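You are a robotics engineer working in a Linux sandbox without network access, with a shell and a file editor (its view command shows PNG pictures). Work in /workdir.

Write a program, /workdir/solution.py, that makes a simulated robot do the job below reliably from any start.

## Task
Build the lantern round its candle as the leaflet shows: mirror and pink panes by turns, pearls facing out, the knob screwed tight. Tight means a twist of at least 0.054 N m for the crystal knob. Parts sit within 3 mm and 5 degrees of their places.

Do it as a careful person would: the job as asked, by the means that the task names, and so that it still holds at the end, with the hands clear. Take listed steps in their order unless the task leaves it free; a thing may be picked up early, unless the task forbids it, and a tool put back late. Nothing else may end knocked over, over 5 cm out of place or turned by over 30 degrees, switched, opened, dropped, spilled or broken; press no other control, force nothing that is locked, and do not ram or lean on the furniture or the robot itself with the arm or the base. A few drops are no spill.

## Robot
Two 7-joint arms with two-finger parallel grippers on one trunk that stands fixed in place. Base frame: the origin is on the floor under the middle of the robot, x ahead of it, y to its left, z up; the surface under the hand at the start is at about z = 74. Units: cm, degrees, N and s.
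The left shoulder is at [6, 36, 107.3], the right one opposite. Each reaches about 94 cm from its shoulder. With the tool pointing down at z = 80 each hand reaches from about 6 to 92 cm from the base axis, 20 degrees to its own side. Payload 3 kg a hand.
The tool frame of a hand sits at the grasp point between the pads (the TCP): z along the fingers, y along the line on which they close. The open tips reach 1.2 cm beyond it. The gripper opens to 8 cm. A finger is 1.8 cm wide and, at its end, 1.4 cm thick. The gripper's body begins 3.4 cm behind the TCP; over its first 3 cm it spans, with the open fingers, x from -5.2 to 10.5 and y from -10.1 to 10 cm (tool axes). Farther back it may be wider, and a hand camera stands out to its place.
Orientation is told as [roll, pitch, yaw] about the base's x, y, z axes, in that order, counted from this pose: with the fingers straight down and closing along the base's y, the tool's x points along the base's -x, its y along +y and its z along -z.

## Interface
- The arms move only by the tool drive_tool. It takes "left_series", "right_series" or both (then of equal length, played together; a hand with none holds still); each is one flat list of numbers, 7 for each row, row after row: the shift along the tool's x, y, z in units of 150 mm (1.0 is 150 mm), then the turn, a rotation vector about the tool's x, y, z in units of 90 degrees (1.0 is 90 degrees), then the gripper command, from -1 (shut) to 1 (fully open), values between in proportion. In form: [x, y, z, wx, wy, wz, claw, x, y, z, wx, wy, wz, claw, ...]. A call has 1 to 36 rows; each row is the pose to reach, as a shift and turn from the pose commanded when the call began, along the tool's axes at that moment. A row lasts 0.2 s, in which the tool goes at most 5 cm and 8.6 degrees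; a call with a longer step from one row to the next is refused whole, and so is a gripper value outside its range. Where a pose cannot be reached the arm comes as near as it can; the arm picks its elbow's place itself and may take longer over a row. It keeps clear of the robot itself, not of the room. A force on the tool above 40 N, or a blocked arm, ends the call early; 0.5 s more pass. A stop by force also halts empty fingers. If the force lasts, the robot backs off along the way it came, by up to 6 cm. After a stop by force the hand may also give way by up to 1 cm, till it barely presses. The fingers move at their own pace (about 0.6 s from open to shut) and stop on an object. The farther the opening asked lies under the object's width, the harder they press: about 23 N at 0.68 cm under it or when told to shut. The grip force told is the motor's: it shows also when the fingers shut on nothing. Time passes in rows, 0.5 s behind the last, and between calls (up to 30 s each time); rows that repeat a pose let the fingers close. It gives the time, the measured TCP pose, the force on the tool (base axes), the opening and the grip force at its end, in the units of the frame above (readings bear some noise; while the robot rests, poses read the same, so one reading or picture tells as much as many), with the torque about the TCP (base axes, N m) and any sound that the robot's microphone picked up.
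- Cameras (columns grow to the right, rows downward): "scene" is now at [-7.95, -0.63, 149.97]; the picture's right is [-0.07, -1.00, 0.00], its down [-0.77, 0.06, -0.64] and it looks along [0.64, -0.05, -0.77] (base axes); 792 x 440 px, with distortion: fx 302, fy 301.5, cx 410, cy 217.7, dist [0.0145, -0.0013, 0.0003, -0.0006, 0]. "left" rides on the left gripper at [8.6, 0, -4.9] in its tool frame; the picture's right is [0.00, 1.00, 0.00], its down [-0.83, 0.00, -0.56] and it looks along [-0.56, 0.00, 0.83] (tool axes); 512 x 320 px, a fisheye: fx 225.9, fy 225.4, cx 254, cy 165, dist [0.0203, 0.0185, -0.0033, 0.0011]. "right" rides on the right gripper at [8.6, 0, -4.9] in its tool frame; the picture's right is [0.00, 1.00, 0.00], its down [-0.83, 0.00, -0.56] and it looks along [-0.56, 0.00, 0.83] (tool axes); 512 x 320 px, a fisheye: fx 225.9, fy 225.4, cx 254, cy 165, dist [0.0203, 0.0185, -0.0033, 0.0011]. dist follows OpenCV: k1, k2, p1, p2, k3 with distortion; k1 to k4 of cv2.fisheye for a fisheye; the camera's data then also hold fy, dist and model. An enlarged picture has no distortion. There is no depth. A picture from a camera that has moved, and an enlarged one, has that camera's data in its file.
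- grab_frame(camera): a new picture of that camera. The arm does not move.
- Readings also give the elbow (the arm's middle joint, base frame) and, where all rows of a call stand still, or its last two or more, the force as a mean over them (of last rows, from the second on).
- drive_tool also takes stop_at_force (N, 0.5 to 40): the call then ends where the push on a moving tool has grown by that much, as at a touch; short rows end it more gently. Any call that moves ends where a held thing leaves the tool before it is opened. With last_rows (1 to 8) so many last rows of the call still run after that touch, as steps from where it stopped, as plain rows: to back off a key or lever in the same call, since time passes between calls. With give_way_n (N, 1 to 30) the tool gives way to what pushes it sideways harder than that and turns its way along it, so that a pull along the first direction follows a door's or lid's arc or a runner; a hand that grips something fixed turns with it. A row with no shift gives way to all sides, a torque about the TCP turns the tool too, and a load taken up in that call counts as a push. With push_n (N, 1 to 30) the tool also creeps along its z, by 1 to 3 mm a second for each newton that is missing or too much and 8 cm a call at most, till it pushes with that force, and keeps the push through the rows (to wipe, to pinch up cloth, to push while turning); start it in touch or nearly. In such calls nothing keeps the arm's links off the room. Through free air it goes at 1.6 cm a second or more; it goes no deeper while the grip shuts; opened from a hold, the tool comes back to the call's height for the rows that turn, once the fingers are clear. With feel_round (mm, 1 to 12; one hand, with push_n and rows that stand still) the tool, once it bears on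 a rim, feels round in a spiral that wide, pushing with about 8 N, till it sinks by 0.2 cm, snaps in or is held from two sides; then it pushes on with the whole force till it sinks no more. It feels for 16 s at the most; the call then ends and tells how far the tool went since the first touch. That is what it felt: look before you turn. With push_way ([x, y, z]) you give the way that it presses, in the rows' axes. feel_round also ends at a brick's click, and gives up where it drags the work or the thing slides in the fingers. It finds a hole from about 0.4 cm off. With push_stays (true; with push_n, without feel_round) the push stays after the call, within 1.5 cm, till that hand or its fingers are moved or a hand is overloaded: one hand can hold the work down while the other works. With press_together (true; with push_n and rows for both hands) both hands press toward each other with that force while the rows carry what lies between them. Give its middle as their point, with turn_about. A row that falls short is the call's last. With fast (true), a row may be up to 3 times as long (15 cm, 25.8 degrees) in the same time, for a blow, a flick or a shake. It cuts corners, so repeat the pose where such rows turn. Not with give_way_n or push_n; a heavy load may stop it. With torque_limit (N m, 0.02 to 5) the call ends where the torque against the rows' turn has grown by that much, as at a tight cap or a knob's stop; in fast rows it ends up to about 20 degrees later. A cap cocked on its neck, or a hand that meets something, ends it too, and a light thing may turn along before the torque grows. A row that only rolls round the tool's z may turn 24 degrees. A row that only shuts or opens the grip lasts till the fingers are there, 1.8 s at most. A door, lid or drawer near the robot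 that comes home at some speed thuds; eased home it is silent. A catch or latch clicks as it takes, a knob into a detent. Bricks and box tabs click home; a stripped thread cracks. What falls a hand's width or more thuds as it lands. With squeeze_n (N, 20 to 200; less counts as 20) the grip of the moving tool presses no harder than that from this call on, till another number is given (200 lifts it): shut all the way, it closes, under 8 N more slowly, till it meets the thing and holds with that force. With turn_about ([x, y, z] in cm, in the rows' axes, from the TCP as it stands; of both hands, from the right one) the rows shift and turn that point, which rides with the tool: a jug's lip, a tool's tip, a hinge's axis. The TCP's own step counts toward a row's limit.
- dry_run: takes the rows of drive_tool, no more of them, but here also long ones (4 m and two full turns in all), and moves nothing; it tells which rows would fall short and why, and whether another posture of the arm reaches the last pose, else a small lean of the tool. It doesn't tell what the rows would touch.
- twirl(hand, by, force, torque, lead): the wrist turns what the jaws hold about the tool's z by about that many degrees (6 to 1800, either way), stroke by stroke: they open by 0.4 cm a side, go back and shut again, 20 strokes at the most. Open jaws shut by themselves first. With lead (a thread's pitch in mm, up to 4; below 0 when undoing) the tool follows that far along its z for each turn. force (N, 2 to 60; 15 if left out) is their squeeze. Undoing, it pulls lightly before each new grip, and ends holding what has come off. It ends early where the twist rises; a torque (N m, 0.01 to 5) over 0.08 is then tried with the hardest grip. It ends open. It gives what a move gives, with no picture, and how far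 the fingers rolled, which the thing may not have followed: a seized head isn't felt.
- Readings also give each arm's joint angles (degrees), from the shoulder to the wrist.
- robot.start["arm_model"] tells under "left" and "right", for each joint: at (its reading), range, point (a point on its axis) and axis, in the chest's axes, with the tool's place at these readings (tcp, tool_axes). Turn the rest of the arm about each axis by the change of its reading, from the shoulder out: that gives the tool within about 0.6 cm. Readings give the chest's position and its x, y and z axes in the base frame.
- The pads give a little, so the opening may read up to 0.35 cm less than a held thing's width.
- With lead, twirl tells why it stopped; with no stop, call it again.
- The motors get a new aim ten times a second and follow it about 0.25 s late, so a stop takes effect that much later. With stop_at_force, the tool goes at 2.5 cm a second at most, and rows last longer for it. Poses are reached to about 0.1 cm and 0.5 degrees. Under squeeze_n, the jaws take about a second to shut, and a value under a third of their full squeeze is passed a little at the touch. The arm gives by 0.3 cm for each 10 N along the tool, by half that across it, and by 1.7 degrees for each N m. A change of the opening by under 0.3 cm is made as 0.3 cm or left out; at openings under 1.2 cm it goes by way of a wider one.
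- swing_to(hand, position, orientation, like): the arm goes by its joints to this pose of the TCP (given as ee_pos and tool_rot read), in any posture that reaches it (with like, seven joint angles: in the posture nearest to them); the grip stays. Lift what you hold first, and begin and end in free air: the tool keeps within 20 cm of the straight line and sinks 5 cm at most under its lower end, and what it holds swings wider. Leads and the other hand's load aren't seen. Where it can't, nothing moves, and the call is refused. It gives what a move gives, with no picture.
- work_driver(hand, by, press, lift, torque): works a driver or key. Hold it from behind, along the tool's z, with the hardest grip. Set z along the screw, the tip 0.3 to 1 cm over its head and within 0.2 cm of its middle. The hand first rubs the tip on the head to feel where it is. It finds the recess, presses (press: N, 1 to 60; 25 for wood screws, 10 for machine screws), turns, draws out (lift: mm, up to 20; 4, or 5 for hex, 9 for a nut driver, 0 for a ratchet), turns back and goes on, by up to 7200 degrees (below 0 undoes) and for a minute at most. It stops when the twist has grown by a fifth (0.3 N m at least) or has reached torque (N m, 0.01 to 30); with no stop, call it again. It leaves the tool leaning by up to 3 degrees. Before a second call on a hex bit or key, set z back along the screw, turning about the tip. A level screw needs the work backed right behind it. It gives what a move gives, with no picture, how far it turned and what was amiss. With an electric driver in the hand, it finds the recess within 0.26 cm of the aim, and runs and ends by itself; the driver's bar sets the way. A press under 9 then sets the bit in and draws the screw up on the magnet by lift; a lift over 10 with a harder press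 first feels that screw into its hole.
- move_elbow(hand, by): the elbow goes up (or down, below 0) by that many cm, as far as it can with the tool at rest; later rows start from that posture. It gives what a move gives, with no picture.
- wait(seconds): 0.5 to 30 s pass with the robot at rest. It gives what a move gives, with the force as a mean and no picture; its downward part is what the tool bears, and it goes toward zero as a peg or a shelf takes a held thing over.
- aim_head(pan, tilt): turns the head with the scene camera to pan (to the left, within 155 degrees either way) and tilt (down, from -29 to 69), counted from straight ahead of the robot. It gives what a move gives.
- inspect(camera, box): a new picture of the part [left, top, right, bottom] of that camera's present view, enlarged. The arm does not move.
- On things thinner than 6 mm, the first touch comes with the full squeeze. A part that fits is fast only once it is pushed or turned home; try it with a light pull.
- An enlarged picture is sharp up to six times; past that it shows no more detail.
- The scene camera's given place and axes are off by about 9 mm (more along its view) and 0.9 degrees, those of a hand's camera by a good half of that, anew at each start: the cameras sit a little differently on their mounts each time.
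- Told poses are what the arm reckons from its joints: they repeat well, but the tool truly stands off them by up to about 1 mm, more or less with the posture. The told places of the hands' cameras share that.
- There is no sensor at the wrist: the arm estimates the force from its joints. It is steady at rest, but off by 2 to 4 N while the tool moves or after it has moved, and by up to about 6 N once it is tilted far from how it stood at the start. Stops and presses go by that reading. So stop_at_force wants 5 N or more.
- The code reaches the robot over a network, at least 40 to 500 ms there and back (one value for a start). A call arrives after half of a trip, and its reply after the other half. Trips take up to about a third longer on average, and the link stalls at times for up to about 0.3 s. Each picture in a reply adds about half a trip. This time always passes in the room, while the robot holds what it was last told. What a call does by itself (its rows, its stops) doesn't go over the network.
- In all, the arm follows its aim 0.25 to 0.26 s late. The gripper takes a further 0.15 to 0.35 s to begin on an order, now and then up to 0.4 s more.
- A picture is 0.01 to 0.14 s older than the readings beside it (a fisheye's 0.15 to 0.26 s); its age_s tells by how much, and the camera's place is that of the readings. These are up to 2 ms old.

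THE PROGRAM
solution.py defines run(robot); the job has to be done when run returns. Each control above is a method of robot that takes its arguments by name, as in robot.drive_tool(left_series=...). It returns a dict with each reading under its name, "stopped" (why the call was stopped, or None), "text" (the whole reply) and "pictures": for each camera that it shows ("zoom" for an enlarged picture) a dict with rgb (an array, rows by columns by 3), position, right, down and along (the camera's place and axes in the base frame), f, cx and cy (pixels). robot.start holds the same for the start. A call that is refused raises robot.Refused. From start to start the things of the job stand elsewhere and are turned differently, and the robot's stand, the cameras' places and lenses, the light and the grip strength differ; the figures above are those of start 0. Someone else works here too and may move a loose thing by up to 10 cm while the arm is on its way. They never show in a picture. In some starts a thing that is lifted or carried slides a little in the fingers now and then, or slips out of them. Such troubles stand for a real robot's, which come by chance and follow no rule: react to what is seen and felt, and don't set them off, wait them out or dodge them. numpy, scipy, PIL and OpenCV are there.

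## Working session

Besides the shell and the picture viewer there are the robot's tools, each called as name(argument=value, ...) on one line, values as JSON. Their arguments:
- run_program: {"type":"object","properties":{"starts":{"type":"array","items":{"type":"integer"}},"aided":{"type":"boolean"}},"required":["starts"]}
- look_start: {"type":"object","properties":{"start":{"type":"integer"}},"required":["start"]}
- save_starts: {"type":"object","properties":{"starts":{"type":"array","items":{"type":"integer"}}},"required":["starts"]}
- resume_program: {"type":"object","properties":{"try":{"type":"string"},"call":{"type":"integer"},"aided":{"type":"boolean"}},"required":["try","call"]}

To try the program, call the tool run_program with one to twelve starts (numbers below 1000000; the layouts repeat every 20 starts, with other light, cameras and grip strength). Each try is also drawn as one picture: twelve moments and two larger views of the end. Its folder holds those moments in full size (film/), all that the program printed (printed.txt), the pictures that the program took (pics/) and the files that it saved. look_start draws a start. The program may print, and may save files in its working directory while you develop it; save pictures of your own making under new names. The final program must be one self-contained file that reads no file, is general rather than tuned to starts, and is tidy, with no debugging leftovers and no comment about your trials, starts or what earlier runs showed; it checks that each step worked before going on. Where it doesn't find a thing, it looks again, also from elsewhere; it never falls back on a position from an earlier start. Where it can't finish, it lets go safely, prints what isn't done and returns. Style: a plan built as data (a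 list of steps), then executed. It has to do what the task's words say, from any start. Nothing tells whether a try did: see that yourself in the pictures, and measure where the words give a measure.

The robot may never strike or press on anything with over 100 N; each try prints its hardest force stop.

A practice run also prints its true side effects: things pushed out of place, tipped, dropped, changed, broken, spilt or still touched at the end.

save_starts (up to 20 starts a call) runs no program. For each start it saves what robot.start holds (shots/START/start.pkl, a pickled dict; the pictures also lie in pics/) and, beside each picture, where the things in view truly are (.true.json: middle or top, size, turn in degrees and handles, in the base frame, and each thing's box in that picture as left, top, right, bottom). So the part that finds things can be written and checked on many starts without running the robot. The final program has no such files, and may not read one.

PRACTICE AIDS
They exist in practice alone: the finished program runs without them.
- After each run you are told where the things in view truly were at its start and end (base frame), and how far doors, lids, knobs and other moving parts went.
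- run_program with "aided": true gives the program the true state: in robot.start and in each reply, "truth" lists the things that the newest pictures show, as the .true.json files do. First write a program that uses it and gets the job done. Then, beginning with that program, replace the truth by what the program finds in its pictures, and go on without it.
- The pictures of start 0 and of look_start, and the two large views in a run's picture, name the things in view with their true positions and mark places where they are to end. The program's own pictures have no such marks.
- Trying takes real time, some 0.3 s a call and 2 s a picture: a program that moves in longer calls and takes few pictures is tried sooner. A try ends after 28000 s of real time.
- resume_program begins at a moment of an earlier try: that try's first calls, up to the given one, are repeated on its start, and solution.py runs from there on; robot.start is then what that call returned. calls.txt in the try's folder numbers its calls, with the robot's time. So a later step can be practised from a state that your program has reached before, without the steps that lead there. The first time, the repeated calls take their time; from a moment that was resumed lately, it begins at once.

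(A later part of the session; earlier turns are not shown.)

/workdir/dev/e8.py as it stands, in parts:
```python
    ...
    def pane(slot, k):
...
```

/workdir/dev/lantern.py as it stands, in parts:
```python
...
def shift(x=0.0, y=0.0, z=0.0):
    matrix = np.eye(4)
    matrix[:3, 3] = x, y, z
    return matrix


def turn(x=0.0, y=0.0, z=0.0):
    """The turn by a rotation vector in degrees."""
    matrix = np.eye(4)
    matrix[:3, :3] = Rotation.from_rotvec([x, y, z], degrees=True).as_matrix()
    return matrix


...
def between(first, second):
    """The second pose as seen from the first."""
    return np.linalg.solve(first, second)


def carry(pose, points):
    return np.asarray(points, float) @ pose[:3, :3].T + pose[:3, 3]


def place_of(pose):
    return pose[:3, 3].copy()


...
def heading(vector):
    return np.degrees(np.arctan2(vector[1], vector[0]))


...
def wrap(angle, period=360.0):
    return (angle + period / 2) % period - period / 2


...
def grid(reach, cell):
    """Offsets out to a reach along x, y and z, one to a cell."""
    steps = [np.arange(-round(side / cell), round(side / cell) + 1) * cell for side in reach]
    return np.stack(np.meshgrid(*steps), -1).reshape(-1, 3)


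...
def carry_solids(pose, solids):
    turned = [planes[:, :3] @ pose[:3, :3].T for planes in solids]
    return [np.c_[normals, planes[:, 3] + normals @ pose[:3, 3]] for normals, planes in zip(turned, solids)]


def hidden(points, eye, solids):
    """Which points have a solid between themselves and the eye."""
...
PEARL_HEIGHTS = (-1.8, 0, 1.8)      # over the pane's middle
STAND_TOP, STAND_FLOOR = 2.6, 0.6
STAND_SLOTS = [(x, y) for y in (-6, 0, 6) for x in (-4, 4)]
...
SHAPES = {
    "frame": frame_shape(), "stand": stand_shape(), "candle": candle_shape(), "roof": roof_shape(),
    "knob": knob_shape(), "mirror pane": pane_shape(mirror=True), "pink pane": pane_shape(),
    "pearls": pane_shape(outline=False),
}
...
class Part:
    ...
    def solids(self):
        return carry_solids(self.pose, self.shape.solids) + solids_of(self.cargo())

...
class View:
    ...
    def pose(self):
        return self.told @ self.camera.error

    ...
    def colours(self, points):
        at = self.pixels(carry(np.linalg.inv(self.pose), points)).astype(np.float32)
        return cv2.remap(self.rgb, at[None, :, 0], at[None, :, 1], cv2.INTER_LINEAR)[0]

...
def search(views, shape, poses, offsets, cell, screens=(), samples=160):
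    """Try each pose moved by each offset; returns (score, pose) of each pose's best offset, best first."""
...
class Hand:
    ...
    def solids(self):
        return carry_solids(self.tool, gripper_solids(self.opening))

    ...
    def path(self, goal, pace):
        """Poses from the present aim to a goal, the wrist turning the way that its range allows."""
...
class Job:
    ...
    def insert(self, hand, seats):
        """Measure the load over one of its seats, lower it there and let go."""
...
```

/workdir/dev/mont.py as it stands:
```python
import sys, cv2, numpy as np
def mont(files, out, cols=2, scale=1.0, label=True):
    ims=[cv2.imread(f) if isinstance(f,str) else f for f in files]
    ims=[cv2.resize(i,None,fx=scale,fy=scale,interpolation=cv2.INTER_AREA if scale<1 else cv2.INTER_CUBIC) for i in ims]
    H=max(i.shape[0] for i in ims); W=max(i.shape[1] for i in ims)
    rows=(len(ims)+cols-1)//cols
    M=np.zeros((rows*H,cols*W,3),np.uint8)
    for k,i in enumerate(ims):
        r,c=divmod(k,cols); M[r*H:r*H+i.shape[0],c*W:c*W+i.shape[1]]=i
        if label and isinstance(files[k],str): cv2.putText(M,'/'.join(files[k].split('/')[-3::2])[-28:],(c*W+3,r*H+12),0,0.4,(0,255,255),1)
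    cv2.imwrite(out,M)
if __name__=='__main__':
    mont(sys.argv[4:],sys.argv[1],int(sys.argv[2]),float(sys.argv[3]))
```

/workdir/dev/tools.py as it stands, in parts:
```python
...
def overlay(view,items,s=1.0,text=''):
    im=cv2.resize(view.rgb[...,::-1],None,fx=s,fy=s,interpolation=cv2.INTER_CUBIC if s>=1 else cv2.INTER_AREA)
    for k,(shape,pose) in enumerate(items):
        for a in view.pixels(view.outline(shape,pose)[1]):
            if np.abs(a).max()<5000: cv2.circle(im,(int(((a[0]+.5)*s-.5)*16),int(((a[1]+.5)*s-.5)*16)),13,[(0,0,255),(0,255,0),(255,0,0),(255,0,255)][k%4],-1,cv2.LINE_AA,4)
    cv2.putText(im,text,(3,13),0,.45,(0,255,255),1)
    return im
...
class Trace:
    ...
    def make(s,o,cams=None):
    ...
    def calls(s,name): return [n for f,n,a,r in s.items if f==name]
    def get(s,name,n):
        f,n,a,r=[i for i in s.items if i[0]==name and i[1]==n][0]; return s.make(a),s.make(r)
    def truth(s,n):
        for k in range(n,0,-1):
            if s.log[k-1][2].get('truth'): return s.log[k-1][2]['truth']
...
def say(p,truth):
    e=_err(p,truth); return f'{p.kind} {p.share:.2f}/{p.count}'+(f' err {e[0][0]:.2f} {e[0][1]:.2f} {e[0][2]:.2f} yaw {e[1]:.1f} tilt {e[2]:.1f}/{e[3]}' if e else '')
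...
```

View /tmp/m.png

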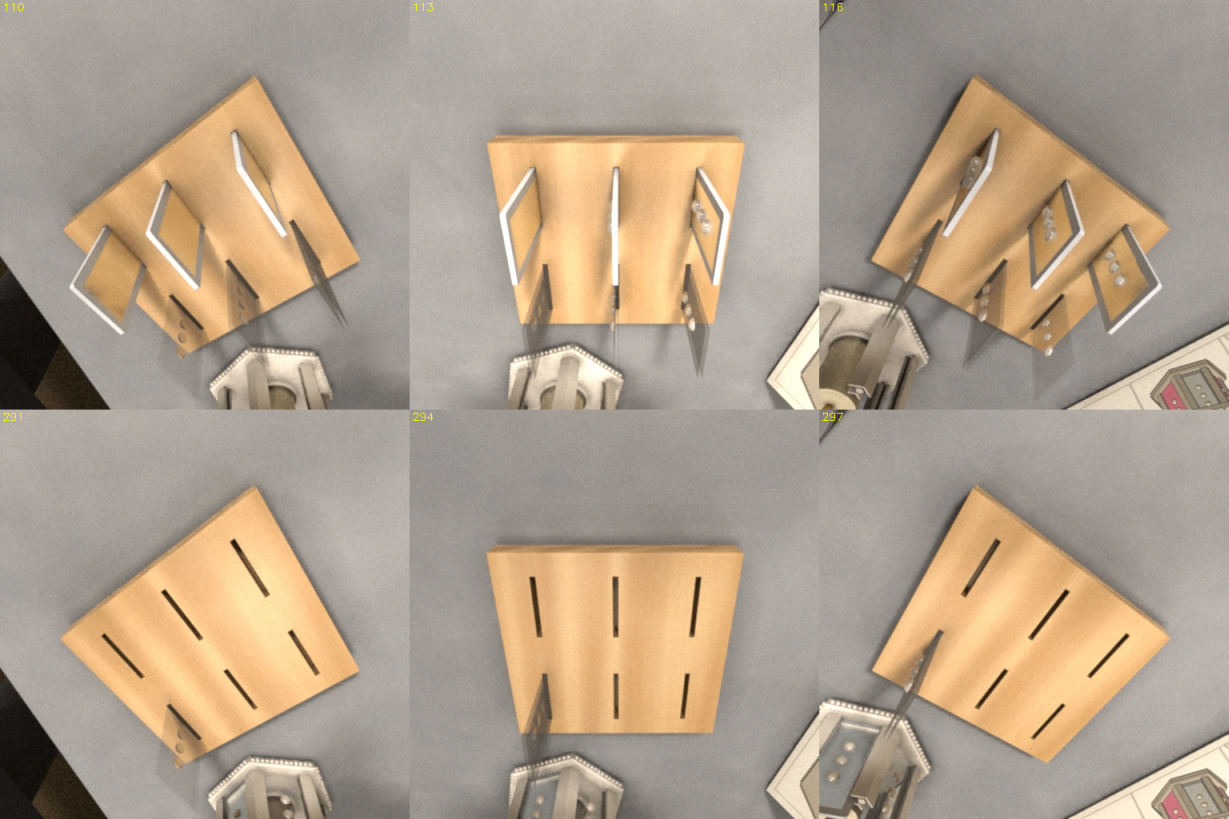

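```bash
cd /workdir && cat > /tmp/a.py <<'E'
import sys; sys.path.insert(0,'/workdir/dev')
from tools import *
import os
rows=[]
for d in sorted(glob.glob('/workdir/runs/014_start*')):
    T=Trace(os.path.basename(d))
    for n in sorted(set(T.calls('read_slot')))[:3]:
        it=[i for i in T.items if i[0]=='read_slot' and i[1]==n]
        views,stand,_=T.make(it[0][2]); tr=T.truth(n)
        wood = carry(stand.pose, np.linspace(-8, 8, 17)[:, None] * Y + STAND_TOP * Z)
        def whiteness(view, points): return view.colours(points).min(1) / np.median(view.colours(wood).mean(1))
        def pearliness(pose):
            pearls = carry(stand.pose @ pose, [(0, -0.42, z) for z in PEARL_HEIGHTS])
            glass = carry_solids(stand.pose @ pose, SHAPES["mirror pane"].solids[-1:])
            return max(np.median(whiteness(view, pearls) * ~hidden(pearls, place_of(view.pose), glass)) for view in views)
        for slot in STAND_SLOTS:
            at=carry(stand.pose,(*slot,5.9)); o=[o for o in tr if o['name'] in('mirror pane','pink pane') and np.linalg.norm(o['centre']-at)<1.5]
            kind=o[0]['name'][:4] if o else 'none'
            ty=(0 if abs(wrap(o[0]['yaw']-heading(stand.pose[:,0])))<90 else 180) if o else 0
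            P=[shift(*slot,5.9)@turn(z=ty+y) for y in (0,180)]
            pl=[pearliness(p) for p in P]
            g=grid((.1,.1,0),.1)
            ps=[search(views,SHAPES['pearls'],[stand.pose@p],g,.1)[0][0] for p in P]
            fs=[search(views,SHAPES['pink pane'],[stand.pose@p],g,.1)[0][0] for p in P]
            # glass shade: just inside against just outside the outline
            zs=np.linspace(-2.5,5,12); sh=[]
            for v in views:
                e=between(stand.pose@P[0],v.pose)[:3,3]
                ins=np.array([(sx*1.9,0,z) for sx in(-1,1) for z in zs]+[(x,0,4.7) for x in np.linspace(-2,2,8)])
                out=np.array([(sx*2.7,0,z) for sx in(-1,1) for z in zs]+[(x,0,5.9) for x in np.linspace(-2,2,8)])
                a,b=(v.colours(carry(stand.pose@P[0],q)).mean(1) for q in(ins,out))
                sh.append(np.median(a/b))
            rows.append((kind,os.path.basename(d)[-2:],n,slot,pl,ps,fs,sh))
for kind in('pink','none','mirr'):
    for r in rows:
        if r[0]==kind: print(r[0],r[1],r[2],r[3],'pl',np.array(r[4]),'ps',np.array(r[5]),'fs',np.array(r[6]),'shade',np.array(r[7]))
E
python3 /tmp/a.py
```

```text
pink 42 116 (-4, -6) pl [0.92 0.47] ps [0.39 0.14] fs [0.29 0.18] shade [1.   0.86 0.9 ]
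pink 42 116 (-4, 0) pl [0.98 0.53] ps [0.41 0.11] fs [0.32 0.22] shade [0.72 0.96 0.76]
pink 42 116 (-4, 6) pl [0.96 0.57] ps [0.34 0.14] fs [0.28 0.22] shade [0.88 0.78 1.01]
pink 43 136 (-4, -6) pl [0.95 0.4 ] ps [0.39 0.15] fs [0.33 0.24] shade [1.02 0.85 0.89]
pink 43 136 (-4, 0) pl [0.9  0.68] ps [0.35 0.16] fs [0.35 0.28] shade [0.72 1.   0.73]
pink 43 136 (-4, 6) pl [0.95 0.59] ps [0.34 0.14] fs [0.31 0.24] shade [0.88 0.84 1.03]
pink 44 116 (-4, -6) pl [0.78 0.56] ps [0.22 0.09] fs [0.19 0.13] shade [0.99 0.83 0.87]
pink 44 116 (-4, 0) pl [0.69 0.66] ps [0.22 0.08] fs [0.19 0.14] shade [0.77 0.99 0.74]
pink 44 116 (-4, 6) pl [0.57 0.53] ps [0.16 0.08] fs [0.16 0.13] shade [0.9  0.79 0.99]
pink 44 297 (-4, 6) pl [0.55 0.52] ps [0.18 0.1 ] fs [0.17 0.14] shade [0.91 0.78 1.  ]
pink 44 315 (-4, 6) pl [0.58 0.49] ps [0.18 0.09] fs [0.17 0.14] shade [0.9  0.78 0.99]
pink 45 116 (-4, -6) pl [0.86 0.59] ps [0.25 0.1 ] fs [0.21 0.15] shade [1.01 0.83 0.9 ]
pink 45 116 (-4, 0) pl [0.9  0.79] ps [0.27 0.13] fs [0.23 0.19] shade [0.77 1.   0.76]
pink 45 116 (-4, 6) pl [0.91 0.5 ] ps [0.2  0.08] fs [0.18 0.14] shade [0.95 0.85 1.01]
pink 45 287 (-4, 6) pl [0.74 0.47] ps [0.21 0.1 ] fs [0.19 0.15] shade [0.94 0.85 1.02]
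pink 51 115 (-4, -6) pl [0.93 0.45] ps [0.39 0.12] fs [0.27 0.17] shade [0.99 0.88 0.88]
pink 51 115 (-4, 0) pl [0.97 0.58] ps [0.41 0.12] fs [0.32 0.23] shade [0.68 1.01 0.73]
pink 51 115 (-4, 6) pl [0.95 0.55] ps [0.32 0.11] fs [0.28 0.21] shade [0.87 0.79 1.01]
pink 54 116 (-4, -6) pl [1.12 0.49] ps [0.4  0.14] fs [0.28 0.17] shade [1.03 0.88 0.89]
pink 54 116 (-4, 0) pl [1.17 0.58] ps [0.43 0.11] fs [0.33 0.23] shade [0.72 1.01 0.78]
pink 54 116 (-4, 6) pl [1.13 0.61] ps [0.35 0.12] fs [0.29 0.2 ] shade [0.87 0.73 1.02]
pink 56 116 (-4, -6) pl [1.18 0.46] ps [0.46 0.14] fs [0.34 0.21] shade [1.06 0.86 0.92]
pink 56 116 (-4, 0) pl [1.27 0.54] ps [0.5  0.13] fs [0.39 0.26] shade [0.71 1.   0.8 ]
pink 56 116 (-4, 6) pl [1.13 0.62] ps [0.41 0.13] fs [0.33 0.23] shade [0.88 0.81 1.01]
none 44 297 (-4, -6) pl [0.68 0.65] ps [0.06 0.07] fs [0.06 0.06] shade [1.   0.99 1.  ]
none 44 297 (4, -6) pl [0.4  0.77] ps [0.07 0.08] fs [0.06 0.07] shade [1.01 1.   1.  ]
none 44 297 (-4, 0) pl [0.67 0.75] ps [0.07 0.09] fs [0.09 0.09] shade [0.99 1.01 1.  ]
none 44 297 (4, 0) pl [0.77 0.77] ps [0.1  0.12] fs [0.13 0.13] shade [1.01 1.01 0.99]
none 44 297 (4, 6) pl [0.66 0.48] ps [0.08 0.08] fs [0.07 0.07] shade [1.   1.01 1.03]
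none 44 315 (-4, -6) pl [0.65 0.61] ps [0.06 0.07] fs [0.06 0.07] shade [1.01 0.99 1.  ]
none 44 315 (4, -6) pl [0.32 0.77] ps [0.07 0.08] fs [0.06 0.06] shade [1.01 1.   1.01]
none 44 315 (-4, 0) pl [0.69 0.74] ps [0.07 0.09] fs [0.09 0.1 ] shade [1.   1.01 1.  ]
none 44 315 (4, 0) pl [0.77 0.77] ps [0.1  0.12] fs [0.13 0.13] shade [1.   1.01 1.  ]
none 44 315 (4, 6) pl [0.68 0.45] ps [0.08 0.08] fs [0.07 0.07] shade [1.   1.01 1.02]
none 45 287 (-4, -6) pl [0.74 0.71] ps [0.06 0.07] fs [0.06 0.06] shade [1.   1.   0.99]
none 45 287 (4, -6) pl [0.16 0.85] ps [0.08 0.08] fs [0.07 0.07] shade [1.01 1.   1.  ]
none 45 287 (-4, 0) pl [0.73 0.83] ps [0.09 0.09] fs [0.1 0.1] shade [1. 1. 1.]
none 45 287 (4, 0) pl [0.78 0.83] ps [0.13 0.13] fs [0.15 0.14] shade [1. 1. 1.]
none 45 287 (4, 6) pl [0.71 0.32] ps [0.08 0.09] fs [0.07 0.06] shade [1.   1.01 1.  ]
mirr 42 116 (4, -6) pl [0.88 0.27] ps [0.27 0.22] fs [0.37 0.36] shade [1.03 0.78 0.8 ]
mirr 42 116 (4, 0) pl [0.99 0.5 ] ps [0.17 0.2 ] fs [0.4  0.41] shade [0.57 1.   0.65]
mirr 42 116 (4, 6) pl [0.91 0.53] ps [0.1  0.12] fs [0.35 0.36] shade [0.56 0.63 1.22]
mirr 43 136 (4, -6) pl [0.98 0.53] ps [0.28 0.21] fs [0.42 0.39] shade [1.26 0.76 0.69]
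mirr 43 136 (4, 0) pl [0.99 0.57] ps [0.26 0.2 ] fs [0.45 0.43] shade [0.83 1.   0.68]
mirr 43 136 (4, 6) pl [0.88 0.56] ps [0.1 0.1] fs [0.35 0.35] shade [0.79 0.98 1.01]
mirr 44 116 (4, -6) pl [0.82 0.49] ps [0.17 0.06] fs [0.29 0.26] shade [1.08 0.77 0.73]
mirr 44 116 (4, 0) pl [0.75 0.5 ] ps [0.16 0.11] fs [0.32 0.3 ] shade [0.87 1.   0.74]
mirr 44 116 (4, 6) pl [0.56 0.53] ps [0.03 0.08] fs [0.24 0.24] shade [0.9  1.07 1.13]
mirr 45 116 (4, -6) pl [0.85 0.51] ps [0.19 0.09] fs [0.3  0.27] shade [1.05 0.78 0.75]
mirr 45 116 (4, 0) pl [0.86 0.56] ps [0.19 0.13] fs [0.34 0.31] shade [0.96 1.   0.75]
mirr 45 116 (4, 6) pl [0.73 0.6 ] ps [0.06 0.09] fs [0.25 0.25] shade [1.07 0.96 1.06]
mirr 51 115 (4, -6) pl [0.9  0.18] ps [0.23 0.2 ] fs [0.34 0.34] shade [1.21 0.82 0.84]
mirr 51 115 (4, 0) pl [0.93 0.45] ps [0.14 0.18] fs [0.37 0.39] shade [0.57 1.   0.71]
mirr 51 115 (4, 6) pl [0.89 0.55] ps [0.09 0.12] fs [0.35 0.35] shade [0.53 0.6  1.22]
mirr 54 116 (4, -6) pl [1.06 0.25] ps [0.27 0.2 ] fs [0.33 0.32] shade [1.   0.95 0.91]
mirr 54 116 (4, 0) pl [1.17 0.51] ps [0.16 0.17] fs [0.34 0.36] shade [0.57 1.   0.87]
mirr 54 116 (4, 6) pl [1.12 0.57] ps [0.1  0.11] fs [0.33 0.35] shade [0.55 0.66 1.11]
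mirr 56 116 (4, -6) pl [1.1  0.26] ps [0.29 0.25] fs [0.39 0.38] shade [0.99 1.   1.01]
mirr 56 116 (4, 0) pl [1.18 0.48] ps [0.19 0.23] fs [0.41 0.43] shade [0.62 1.   0.96]
mirr 56 116 (4, 6) pl [1.11 0.58] ps [0.12 0.12] fs [0.38 0.38] shade [0.55 0.64 1.05]/tmp/a.py:32: RuntimeWarning: divide by zero encountered in divide
  sh.append(np.median(a/b))
```

```bash
cd /workdir && sed -n '31,$p' runs/014_start56/out.txt | grep -v read_slot | cut -c1-230
```

```text
Done: measure how the left camera sits
   [60] scan 0.2s: candle 0.64@56,-25 0.63@56,-25 0.25@67,-22
   [66] identify 0.5s: candle 0.98/225 err 0.10 0.10 0.23 yaw 0.0 tilt 0.0/0
   [70] home_in 0.2s: candle 0.83/111 err 0.18 0.00 0.23 yaw 0.0 tilt 0.0/0
   [72] feel right x1 short 0.05 (enough 0.30) at [ 56.02 -25.22  81.26] t 101.1
   [85] fit_pair 1.3s: frame 0.78/979 err 0.16 -0.06 0.14 yaw 0.1 tilt 0.0/0 | candle 0.89/181 err 0.17 -0.03 0.25 yaw 0.0 tilt 0.5/0
   [87] feel right x1 short 0.47 (enough 0.65) at [72.63 -2.7  81.46] t 125.4
   [96] fit_pair 1.3s: frame 0.79/1003 err 0.14 -0.03 0.12 yaw 0.1 tilt 0.0/0 | candle 0.81/328 err 0.18 0.00 0.17 yaw 0.0 tilt 0.1/0
Done: stand the candle in the ring
   [101] scan 1.3s: stand 0.40@62,20 0.34@62,20 0.28@62,19
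   [107] identify 0.8s: stand 0.80/440 err 0.07 -0.08 0.07 yaw -0.7 tilt 0.0/0
   [116] home_in 0.8s: stand 0.84/660 err 0.07 -0.06 0.05 yaw -0.8 tilt 0.0/0
   [121] home_in 0.3s: stand 0.94/173 err 0.29 0.04 0.05 yaw -0.1 tilt 0.0/0
   [123] feel right x1 short 0.06 (enough 0.30) at [56.95 25.11 83.64] t 177.7
   [135] fit_pair 1.4s: frame 0.82/1140 err 0.02 -0.05 0.16 yaw 0.1 tilt 0.0/0 | mirror pane 0.96/341 err -0.03 -0.01 0.16 yaw -0.9 tilt 0.1/0
   [137] feel right x1 short 0.40 (enough 0.90) at [77.15 -1.75 84.29] t 203.1
   [146] fit_pair 1.4s: frame 0.83/1121 err 0.06 -0.05 0.19 yaw 0.1 tilt 0.0/0 | mirror pane 0.91/221 err 0.03 -0.03 0.18 yaw 0.1 tilt 0.2/0
Done: slide a mirror pane into side 1
   [152] home_in 0.3s: stand 0.98/178 err -0.07 -0.05 0.05 yaw 0.3 tilt 0.0/0
   [154] feel left x1 short 0.08 (enough 0.30) at [68.75 23.88 83.62] t 226.3
   [165] fit_pair 1.7s: frame 0.87/1032 err 0.08 -0.09 0.14 yaw -0.7 tilt 0.0/0 | mirror pane 0.94/448 err 0.05 -0.02 0.09 yaw -0.9 tilt 0.4/0
   [167] feel left x1 short 0.40 (enough 0.90) at [71.08 -7.36 84.23] t 249.6
   [176] fit_pair 1.4s: frame 0.89/1045 err 0.08 -0.11 0.12 yaw -0.7 tilt 0.0/0 | mirror pane 0.87/359 err -0.01 -0.10 0.13 yaw -1.7 tilt 0.1/0
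Done: slide a mirror pane into side 5
   [181] home_in 0.3s: stand 0.99/202 err -0.03 -0.07 0.05 yaw 0.2 tilt 0.0/0
   [183] feel left x1 short 0.10 (enough 0.30) at [62.84 24.58 83.7 ] t 268.7
   [194] fit_pair 1.5s: frame 0.88/944 err 0.05 -0.13 0.14 yaw -0.7 tilt 0.0/0 | mirror pane 0.78/406 err 0.10 -0.12 -1.67 yaw 1.4 tilt 0.4/0
   [196] feel left x1 short 0.34 (enough 2.60) at [69.18  0.81 84.32] t 289.1
   [205] fit_pair 1.4s: frame 0.86/942 err 0.03 -0.15 0.15 yaw -0.7 tilt 0.0/0 | mirror pane 0.79/205 err 0.08 -0.11 0.14 yaw 0.3 tilt 0.6/0
Done: slide a mirror pane into side 3
   [211] home_in 0.3s: stand 0.97/195 err 0.11 0.09 0.05 yaw 0.9 tilt 0.0/0
   [213] feel right x1 short 0.11 (enough 0.30) at [62.19 16.73 83.55] t 314.4
   [224] fit_pair 1.6s: frame 0.82/908 err 0.04 0.01 0.16 yaw 0.1 tilt 0.0/0 | pink pane 0.84/469 err 0.02 0.09 0.10 yaw -0.0 tilt 0.5/0
   [226] feel right x1 short 0.40 (enough 0.90) at [75.66 -6.43 84.18] t 339.2
   [235] fit_pair 1.5s: frame 0.82/891 err 0.05 0.01 0.16 yaw 0.1 tilt 0.0/0 | pink pane 0.79/284 err 0.07 0.11 0.19 yaw 0.1 tilt 0.4/0
Done: slide a pink pane into side 0
   [242] home_in 0.3s: stand 1.00/215 err 0.04 -0.03 0.05 yaw -0.6 tilt 0.0/0
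   [244] feel left x1 short 0.09 (enough 0.30) at [67.96 16.04 83.61] t 365.1
   [255] fit_pair 1.6s: frame 0.90/947 err -0.00 -0.12 0.17 yaw -0.7 tilt 0.0/0 | pink pane 0.68/542 err -0.04 -0.06 -1.62 yaw -0.2 tilt 0.6/0
   [257] feel left x1 short 0.33 (enough 2.60) at [73.85  1.79 84.26] t 389.7
   [267] fit_pair 1.5s: frame 0.89/902 err 0.02 -0.14 0.12 yaw -0.8 tilt 0.0/0 | pink pane 0.83/253 err 0.05 -0.11 0.11 yaw 0.3 tilt 0.7/0
Done: slide a pink pane into side 2
   [272] home_in 0.3s: stand 1.00/217 err 0.11 -0.09 0.05 yaw -0.7 tilt 0.0/0
   [274] feel left x1 short 0.03 (enough 0.30) at [56.12 17.11 83.67] t 410.5
   [285] fit_pair 1.7s: frame 0.87/884 err 0.06 -0.11 0.15 yaw -0.7 tilt 0.0/0 | pink pane 0.72/558 err 0.02 0.01 -1.61 yaw -0.8 tilt 0.5/0
   [287] feel left x1 short 0.29 (enough 2.56) at [67.7  -3.92 84.27] t 431.1
   [297] fit_pair 1.6s: frame 0.88/860 err 0.10 -0.14 0.14 yaw -0.7 tilt 0.0/0 | pink pane 0.83/311 err 0.10 -0.04 0.12 yaw -0.7 tilt 0.1/0
Done: slide a pink pane into side 4
   [302] scan 0.5s: roof 0.44@68,-32 0.41@68,-31 0.15@68,-24
   [309] identify 2.0s: roof 0.90/444 err 0.09 0.08 0.20 yaw 0.7 tilt 0.1/0
   [314] home_in 0.3s: roof 0.93/209 err 0.16 0.03 0.20 yaw 0.9 tilt 0.1/0
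   [316] feel right x1 short 0.06 (enough 0.30) at [ 68.54 -31.32  81.48] t 470.2
   [327] fit_pair 1.8s: frame 0.71/677 err 0.14 -0.05 0.14 yaw 0.0 tilt 0.0/0 | roof 0.87/322 err 0.17 0.02 0.10 yaw 0.2 tilt 0.2/0
   [329] feel right x1 short 0.42 (enough 0.72) at [72.58 -2.66 89.7 ] t 492.8
   [338] fit_pair 1.3s: roof 0.83/634 err 0.16 0.00 0.19 yaw 0.0 tilt 0.1/0 | frame 0.86/246 err 0.14 -0.02 0.14 yaw -0.1 tilt 0.0/0
Done: put the roof on
   [342] scan 1.4s: knob 0.38@57,-35 0.32@57,-34 0.21@53,-22
   [349] identify 1.2s: knob 0.87/133 err 0.05 0.04 0.36 yaw 0.0 tilt 0.0/0
   [353] home_in 0.3s: knob 0.98/83 err -0.01 -0.11 0.36 yaw 0.0 tilt 0.0/0
   [355] feel right x1 short 0.07 (enough 0.30) at [ 56.36 -34.25  77.74] t 525.4
   [366] fit_pair 0.9s: roof 0.88/471 err 0.19 0.04 0.18 yaw 0.2 tilt 0.1/0 | knob 0.94/186 err 0.22 0.05 0.12 yaw 0.0 tilt 0.8/0
   [368] feel right x1 short 0.61 (enough 0.82) at [72.47 -2.76 93.38] t 541.4
   [377] fit_pair 1.0s: roof 0.87/451 err 0.18 0.08 0.20 yaw 0.1 tilt 0.1/0 | knob 0.95/238 err 0.17 0.15 0.13 yaw 0.0 tilt 3.9/0
Done: set the knob on the stud
   [385] fit_pair 1.0s: roof 0.86/454 err 0.19 0.06 0.18 yaw 0.1 tilt 0.1/0 | knob 0.89/251 err 0.20 0.11 0.11 yaw 0.0 tilt 4.0/0
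   [386] feel right x1 short 0.06 (enough 0.30) at [72.62 -2.68 93.23] t 559.5
   [387] twirl: fingers rolled: 1060.0 | strokes: 7
   [396] fit_pair 1.0s: roof 0.85/441 err 0.10 0.02 0.18 yaw -0.0 tilt 0.1/0 | knob 0.95/252 err 0.11 0.10 0.13 yaw 0.0 tilt 5.3/0
   [397] feel right x1 short 0.07 (enough 0.30) at [72.48 -2.62 92.93] t 639.1
   [398] twirl: fingers rolled: 1050.0 | strokes: 7
   [407] fit_pair 1.0s: roof 0.87/443 err 0.15 0.03 0.19 yaw 0.2 tilt 0.1/0 | knob 0.90/250 err 0.15 0.03 0.25 yaw 0.0 tilt 5.1/0
   [408] feel right x1 short 0.06 (enough 0.30) at [72.55 -2.68 92.68] t 718.5
   [409] stopped: the twist at the wrist rose to the torque asked for
   [409] twirl: fingers rolled: 32.0 | strokes: 2 | stopped: the twist at the wrist rose to the torque asked for
   [418] fit_pair 1.0s: roof 0.85/437 err 0.16 -0.01 0.19 yaw 0.4 tilt 0.1/0 | knob 0.94/245 err 0.17 0.01 0.12 yaw 0.0 tilt 2.1/0
   [419] feel right x1 short 0.06 (enough 0.30) at [72.61 -2.76 92.61] t 743.9
   [421] stopped: stopped in row 8 (right hand): the torque grew by the amount asked; the commanded pose is now the measured one
Done: screw the knob tight
Done: take the hands away
```

View /workdir/runs/014_start56/film.png

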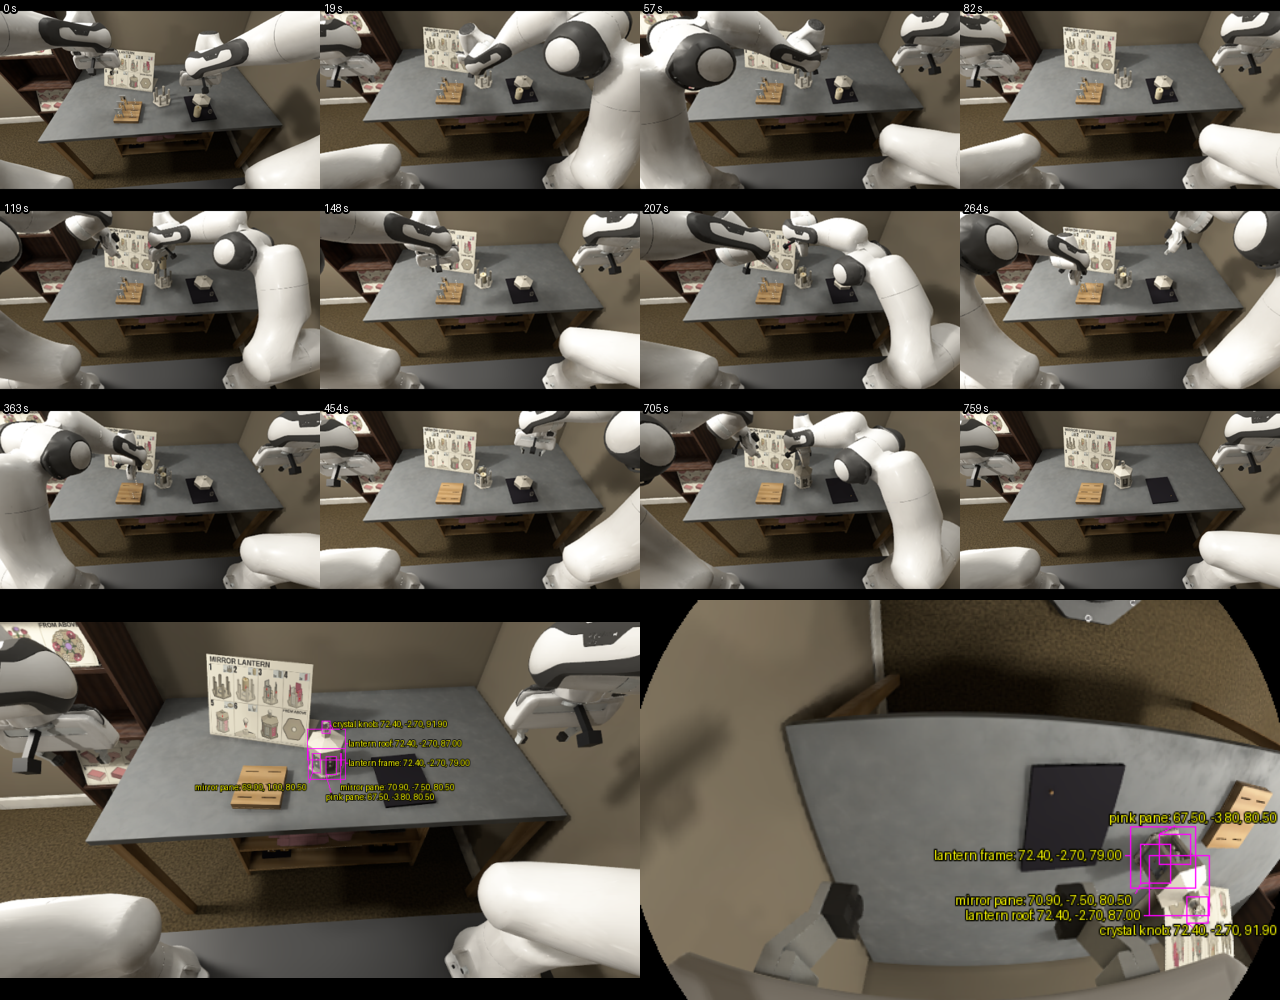

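```bash
cd /workdir && cat > dev/summary.py <<'E'
"""Margins over a set of runs: python3 dev/summary.py 014"""
import sys,re,glob,collections,numpy as np
np.set_printoptions(precision=2,suppress=True,linewidth=170)
S=collections.defaultdict(list)
pat=re.compile(r'([a-z ]+?) (\d\.\d\d)/(\d+) err (\S+) (\S+) (\S+) yaw (\S+) tilt (\S+)/(\S+)')
for pre in sys.argv[1:]:
  for f in sorted(glob.glob(f'/workdir/runs/{pre}*/out.txt')):
    run=f.split('/')[-2].replace('_start','/'); stage='hover'
    for l in open(f):
        if l.startswith('Done'): stage='hover'; fitted=False
        elif not l.startswith('   ['): print(run,l.strip()[:150]); stage='hover'
        m=re.match(r'   \[(\d+)\] (\w+) ',l)
        if not m: continue
        n,fn=m.groups(); P=[(p[0].strip(),*map(float,p[1:])) for p in pat.findall(l.split(': ',1)[-1])]
        if fn=='fit_pair' and len(P)==2:
            a,p=P
            if p[0]=='frame': a,p=p,a
            rel=np.subtract(p[3:6],a[3:6]); S[('pair',p[0],stage)].append((p[1],a[1],np.hypot(*rel[:2]),abs(rel[2]),abs(p[7]-p[8]),f'{run}:{n}'))
        elif fn=='feel' and 'enough 0.30' not in l and 'enough 0.50' not in l: stage='seat'
        elif fn in('identify','home_in') and P:
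            p=P[0]; S[(fn,p[0],'')].append((p[1],p[1],np.hypot(*p[3:5]),abs(p[5]),abs(p[7]-p[8]),f'{run}:{n}'))
for k,v in sorted(S.items()):
    A=np.array([r[:5] for r in v]); w=lambda i,s:v[int(np.argmax(s*A[:,i]))][5]
    print(f'{" ".join(k):26s} n{len(v):3d} share {A[:,0].min():.2f} ({w(0,-1)}) base {A[:,1].min():.2f} xy {np.median(A[:,2]):.2f}/{A[:,2].max():.2f} ({w(2,1)}) z {np.median(A[:,3]):.2f}/{A[:,3].max():.2f} ({w(3,1)}) tilt {np.median(A[:,4]):.1f}/{A[:,4].max():.1f}')
E
python3 dev/summary.py 014 | grep -v "slide a pink\|disagree\|Not done"; grep -h "fit_pair" runs/014_start*/out.txt | grep -c "pane.* -1\.[5-9]"; python3 dev/track.py 014 | cut -c1-160 | head -40
```

```text
home_in candle             n  7 share 0.80 (014/45:69) base 0.80 xy 0.12/0.18 (014/56:70) z 0.16/0.23 (014/56:70) tilt 0.0/0.0
home_in frame              n 95 share 0.65 (014/45:48) base 0.65 xy 0.49/1.21 (014/56:51) z 0.39/1.29 (014/54:28) tilt 0.3/1.1
home_in knob               n 12 share 0.65 (014/54:348) base 0.65 xy 0.28/1.12 (014/54:348) z 0.34/0.58 (014/42:351) tilt 0.0/0.3
home_in roof               n  6 share 0.83 (014/54:311) base 0.83 xy 0.16/0.21 (014/51:310) z 0.14/0.20 (014/56:314) tilt 0.2/0.5
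home_in stand              n 54 share 0.81 (014/44:116) base 0.81 xy 0.10/0.29 (014/56:121) z 0.05/0.07 (014/43:136) tilt 0.0/0.0
identify candle            n  7 share 0.78 (014/51:65) base 0.78 xy 0.15/0.23 (014/54:65) z 0.16/0.23 (014/56:66) tilt 0.0/0.0
identify frame             n 19 share 0.56 (014/45:38) base 0.56 xy 0.51/1.16 (014/56:39) z 0.34/1.15 (014/54:14) tilt 0.0/0.0
identify knob              n 10 share 0.84 (014/54:344) base 0.84 xy 0.17/0.27 (014/43:410) z 0.22/0.47 (014/54:344) tilt 0.0/0.2
identify roof              n  6 share 0.83 (014/54:307) base 0.83 xy 0.19/0.25 (014/54:307) z 0.14/0.20 (014/56:309) tilt 0.3/0.5
identify stand             n 13 share 0.80 (014/42:107) base 0.80 xy 0.11/0.17 (014/45:107) z 0.03/0.07 (014/42:107) tilt 0.0/0.0
pair candle hover          n  7 share 0.83 (014/42:85) base 0.77 xy 0.08/0.11 (014/44:84) z 0.11/0.13 (014/42:85) tilt 0.3/0.5
pair candle seat           n  7 share 0.76 (014/45:95) base 0.79 xy 0.06/0.11 (014/45:95) z 0.05/0.06 (014/51:95) tilt 0.2/0.6
pair knob hover            n 35 share 0.86 (014/51:361) base 0.79 xy 0.04/0.11 (014/54:365) z 0.07/0.10 (014/42:432) tilt 2.8/9.6
pair knob seat             n  6 share 0.91 (014/42:425) base 0.80 xy 0.02/0.07 (014/56:377) z 0.10/0.10 (014/45:401) tilt 1.6/3.9
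pair mirror pane hover     n 21 share 0.77 (014/42:163) base 0.82 xy 0.06/0.12 (014/51:162) z 0.03/1.81 (014/56:194) tilt 0.3/0.8
pair mirror pane seat      n 21 share 0.71 (014/42:204) base 0.83 xy 0.08/0.17 (014/44:174) z 0.01/0.04 (014/42:174) tilt 0.3/1.6
pair pink pane hover       n 22 share 0.61 (014/44:221) base 0.80 xy 0.04/0.13 (014/56:285) z 1.77/1.85 (014/44:221) tilt 0.5/3.2
pair pink pane seat        n 20 share 0.55 (014/51:263) base 0.82 xy 0.07/0.16 (014/51:234) z 0.02/0.11 (014/54:295) tilt 0.4/1.2
pair roof hover            n  6 share 0.79 (014/54:324) base 0.68 xy 0.08/0.11 (014/45:345) z 0.01/0.06 (014/42:323) tilt 0.3/0.7
pair roof seat             n  6 share 0.80 (014/54:335) base 0.53 xy 0.06/0.28 (014/43:349) z 0.05/0.08 (014/51:334) tilt 0.1/0.2
19
014_start41
014_start42
014_start43
014_start44
  [222] t307.9 in hand pink pane: [-0.04 -0.13  3.78] tilt 0 -> [-0.13 -0.15  3.8 ] tilt 3 z 97.7 
014_start45
  [338] t515.5 in hand lantern roof: [0.11 0.03 2.56] tilt 8 -> [0.11 0.01 2.55] tilt 0 z 98.5 
014_start51
  [316] t495.5 in hand lantern roof: [-0.04  0.11  2.57] tilt 7 -> [-0.01  0.06  2.53] tilt 0 z 98.6 
014_start54
  [356] t541.5 in hand crystal knob: [ 1.08 -0.08  0.1 ] tilt 2 -> [ 1.09 -0.09  0.61] tilt 10 z 98.1 
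014_start56
```

```bash
cd /workdir && cat > /tmp/a.py <<'E'
import sys; sys.path.insert(0,'/workdir/dev')
from tools import *
ims=[]
for run,n in (('014_start56',194),('014_start44',221)):
    T=Trace(run); (views,anchor,part),r=T.get('fit_pair',n)
    print(say(part,T.truth(n)),part.doubt)
    for dz in np.arange(-1.6,1.7,.2):
        print(round(dz,1),[round(search([v],part.shape,[part.pose@shift(z=dz)],grid((.2,.2,0),.2)@part.pose[:3,:3].T,.21)[0][0],2) for v in views],[round(search([v],part.shape,[part.pose],(grid((.2,.2,0),.2)+[0,0,dz])@part.pose[:3,:3].T,.21)[0][0],2) for v in views])
    for v in views: ims.append(overlay(v,[(p.shape,p.pose) for p in r[1:]],1,f'{v.n}'))
cv2.imwrite('/tmp/m.png',cv2.resize(np.vstack([np.hstack(ims[:3]),np.hstack(ims[3:])]),None,fx=.9,fy=.9,interpolation=cv2.INTER_AREA))
E
python3 /tmp/a.py | sed 's/np.float64//g'; sed -n '/put the roof on/,$p' runs/014_start54/out.txt | head -14 | cut -c1-200
```

```text
mirror pane 0.00/0 err -0.06 -0.00 -1.37 yaw 0.4 tilt 0.2/0 [0.3 0.1 1.7 1.  3.  1. ]
-1.6 [(0.4), (0.48), (0.29)] [(0.42), (0.48), (0.31)]
-1.4 [(0.4), (0.48), (0.3)] [(0.41), (0.47), (0.31)]
-1.2 [(0.39), (0.47), (0.31)] [(0.39), (0.47), (0.32)]
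-1.0 [(0.39), (0.48), (0.31)] [(0.39), (0.47), (0.32)]
-0.8 [(0.38), (0.51), (0.32)] [(0.38), (0.51), (0.32)]
-0.6 [(0.38), (0.53), (0.33)] [(0.38), (0.53), (0.33)]
-0.4 [(0.38), (0.53), (0.34)] [(0.38), (0.53), (0.34)]
-0.2 [(0.38), (0.53), (0.34)] [(0.38), (0.53), (0.34)]
-0.0 [(0.37), (0.52), (0.34)] [(0.37), (0.52), (0.34)]
0.2 [(0.33), (0.48), (0.35)] [(0.33), (0.48), (0.35)]
0.4 [(0.32), (0.46), (0.34)] [(0.32), (0.47), (0.34)]
0.6 [(0.29), (0.45), (0.37)] [(0.31), (0.47), (0.37)]
0.8 [(0.28), (0.42), (0.38)] [(0.3), (0.47), (0.38)]
1.0 [(0.29), (0.46), (0.41)] [(0.3), (0.51), (0.4)]
1.2 [(0.29), (0.47), (0.42)] [(0.3), (0.52), (0.41)]
1.4 [(0.28), (0.46), (0.47)] [(0.3), (0.52), (0.46)]
1.6 [(0.29), (0.46), (0.48)] [(0.3), (0.51), (0.47)]
pink pane 0.00/0 err 0.03 -0.05 -1.38 yaw 0.0 tilt 0.2/0 [0.3 0.1 1.7 1.  3.  1. ]
-1.6 [(0.19), (0.24), (0.16)] [(0.2), (0.25), (0.18)]
-1.4 [(0.2), (0.24), (0.16)] [(0.2), (0.24), (0.18)]
-1.2 [(0.18), (0.24), (0.16)] [(0.19), (0.25), (0.17)]
-1.0 [(0.18), (0.27), (0.15)] [(0.19), (0.25), (0.15)]
-0.8 [(0.19), (0.28), (0.2)] [(0.19), (0.27), (0.2)]
-0.6 [(0.19), (0.28), (0.27)] [(0.19), (0.28), (0.27)]
-0.4 [(0.19), (0.28), (0.3)] [(0.19), (0.28), (0.29)]
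-0.2 [(0.18), (0.27), (0.26)] [(0.18), (0.28), (0.26)]
-0.0 [(0.18), (0.28), (0.14)] [(0.18), (0.28), (0.14)]
0.2 [(0.16), (0.26), (0.18)] [(0.15), (0.27), (0.18)]
0.4 [(0.15), (0.26), (0.16)] [(0.14), (0.27), (0.17)]
0.6 [(0.14), (0.27), (0.15)] [(0.14), (0.29), (0.15)]
0.8 [(0.14), (0.26), (0.13)] [(0.14), (0.3), (0.12)]
1.0 [(0.15), (0.27), (0.19)] [(0.14), (0.31), (0.19)]
1.2 [(0.15), (0.27), (0.31)] [(0.14), (0.3), (0.31)]
1.4 [(0.14), (0.27), (0.32)] [(0.14), (0.3), (0.31)]
1.6 [(0.15), (0.26), (0.28)] [(0.14), (0.3), (0.27)]
Done: put the roof on
   [338] scan 2.1s: knob 0.35@59,-39 0.35@58,-39 0.22@56,-40
   [344] identify 1.2s: knob 0.84/129 err 0.18 0.16 -0.47 yaw 0.0 tilt 0.0/0
   [348] home_in 0.3s: knob 0.65/88 err 0.66 0.91 -0.47 yaw 0.0 tilt 0.0/0
   [351] home_in 0.3s: knob 0.80/85 err 0.62 0.86 -0.47 yaw 0.0 tilt 0.0/0
   [353] feel right x1 short 0.11 (enough 0.30) at [ 58.77 -37.76  76.97] t 537.0
   [365] fit_pair 1.0s: roof 0.85/455 err -0.02 0.20 0.16 yaw 0.0 tilt 0.1/0 | knob 0.88/177 err 0.05 0.28 0.25 yaw 0.0 tilt 2.4/12
   [372] fit_pair 1.0s: roof 0.85/449 err -0.04 0.18 0.13 yaw 0.1 tilt 0.1/0 | knob 0.90/174 err -0.01 0.23 0.20 yaw 0.0 tilt 0.8/9
   [374] feel right x1 short 0.50 (enough 0.60) at [68.11 -7.92 93.04] t 561.9
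   [383] fit_pair 1.0s: roof 0.86/437 err -0.01 0.18 0.13 yaw -0.1 tilt 0.1/0 | knob 0.91/217 err -0.02 0.18 0.04 yaw 0.0 tilt 1.1/0
Done: set the knob on the stud
   [390] fit_pair 1.0s: roof 0.90/419 err 0.00 0.17 0.15 yaw -0.1 tilt 0.1/0 | knob 0.92/252 err -0.02 0.23 0.13 yaw 0.0 tilt 5.7/0
   [391] feel right x1 short 0.09 (enough 0.30) at [67.8  -8.6  93.13] t 580.3
   [392] twirl: fingers rolled: 1070.0 | strokes: 7
```

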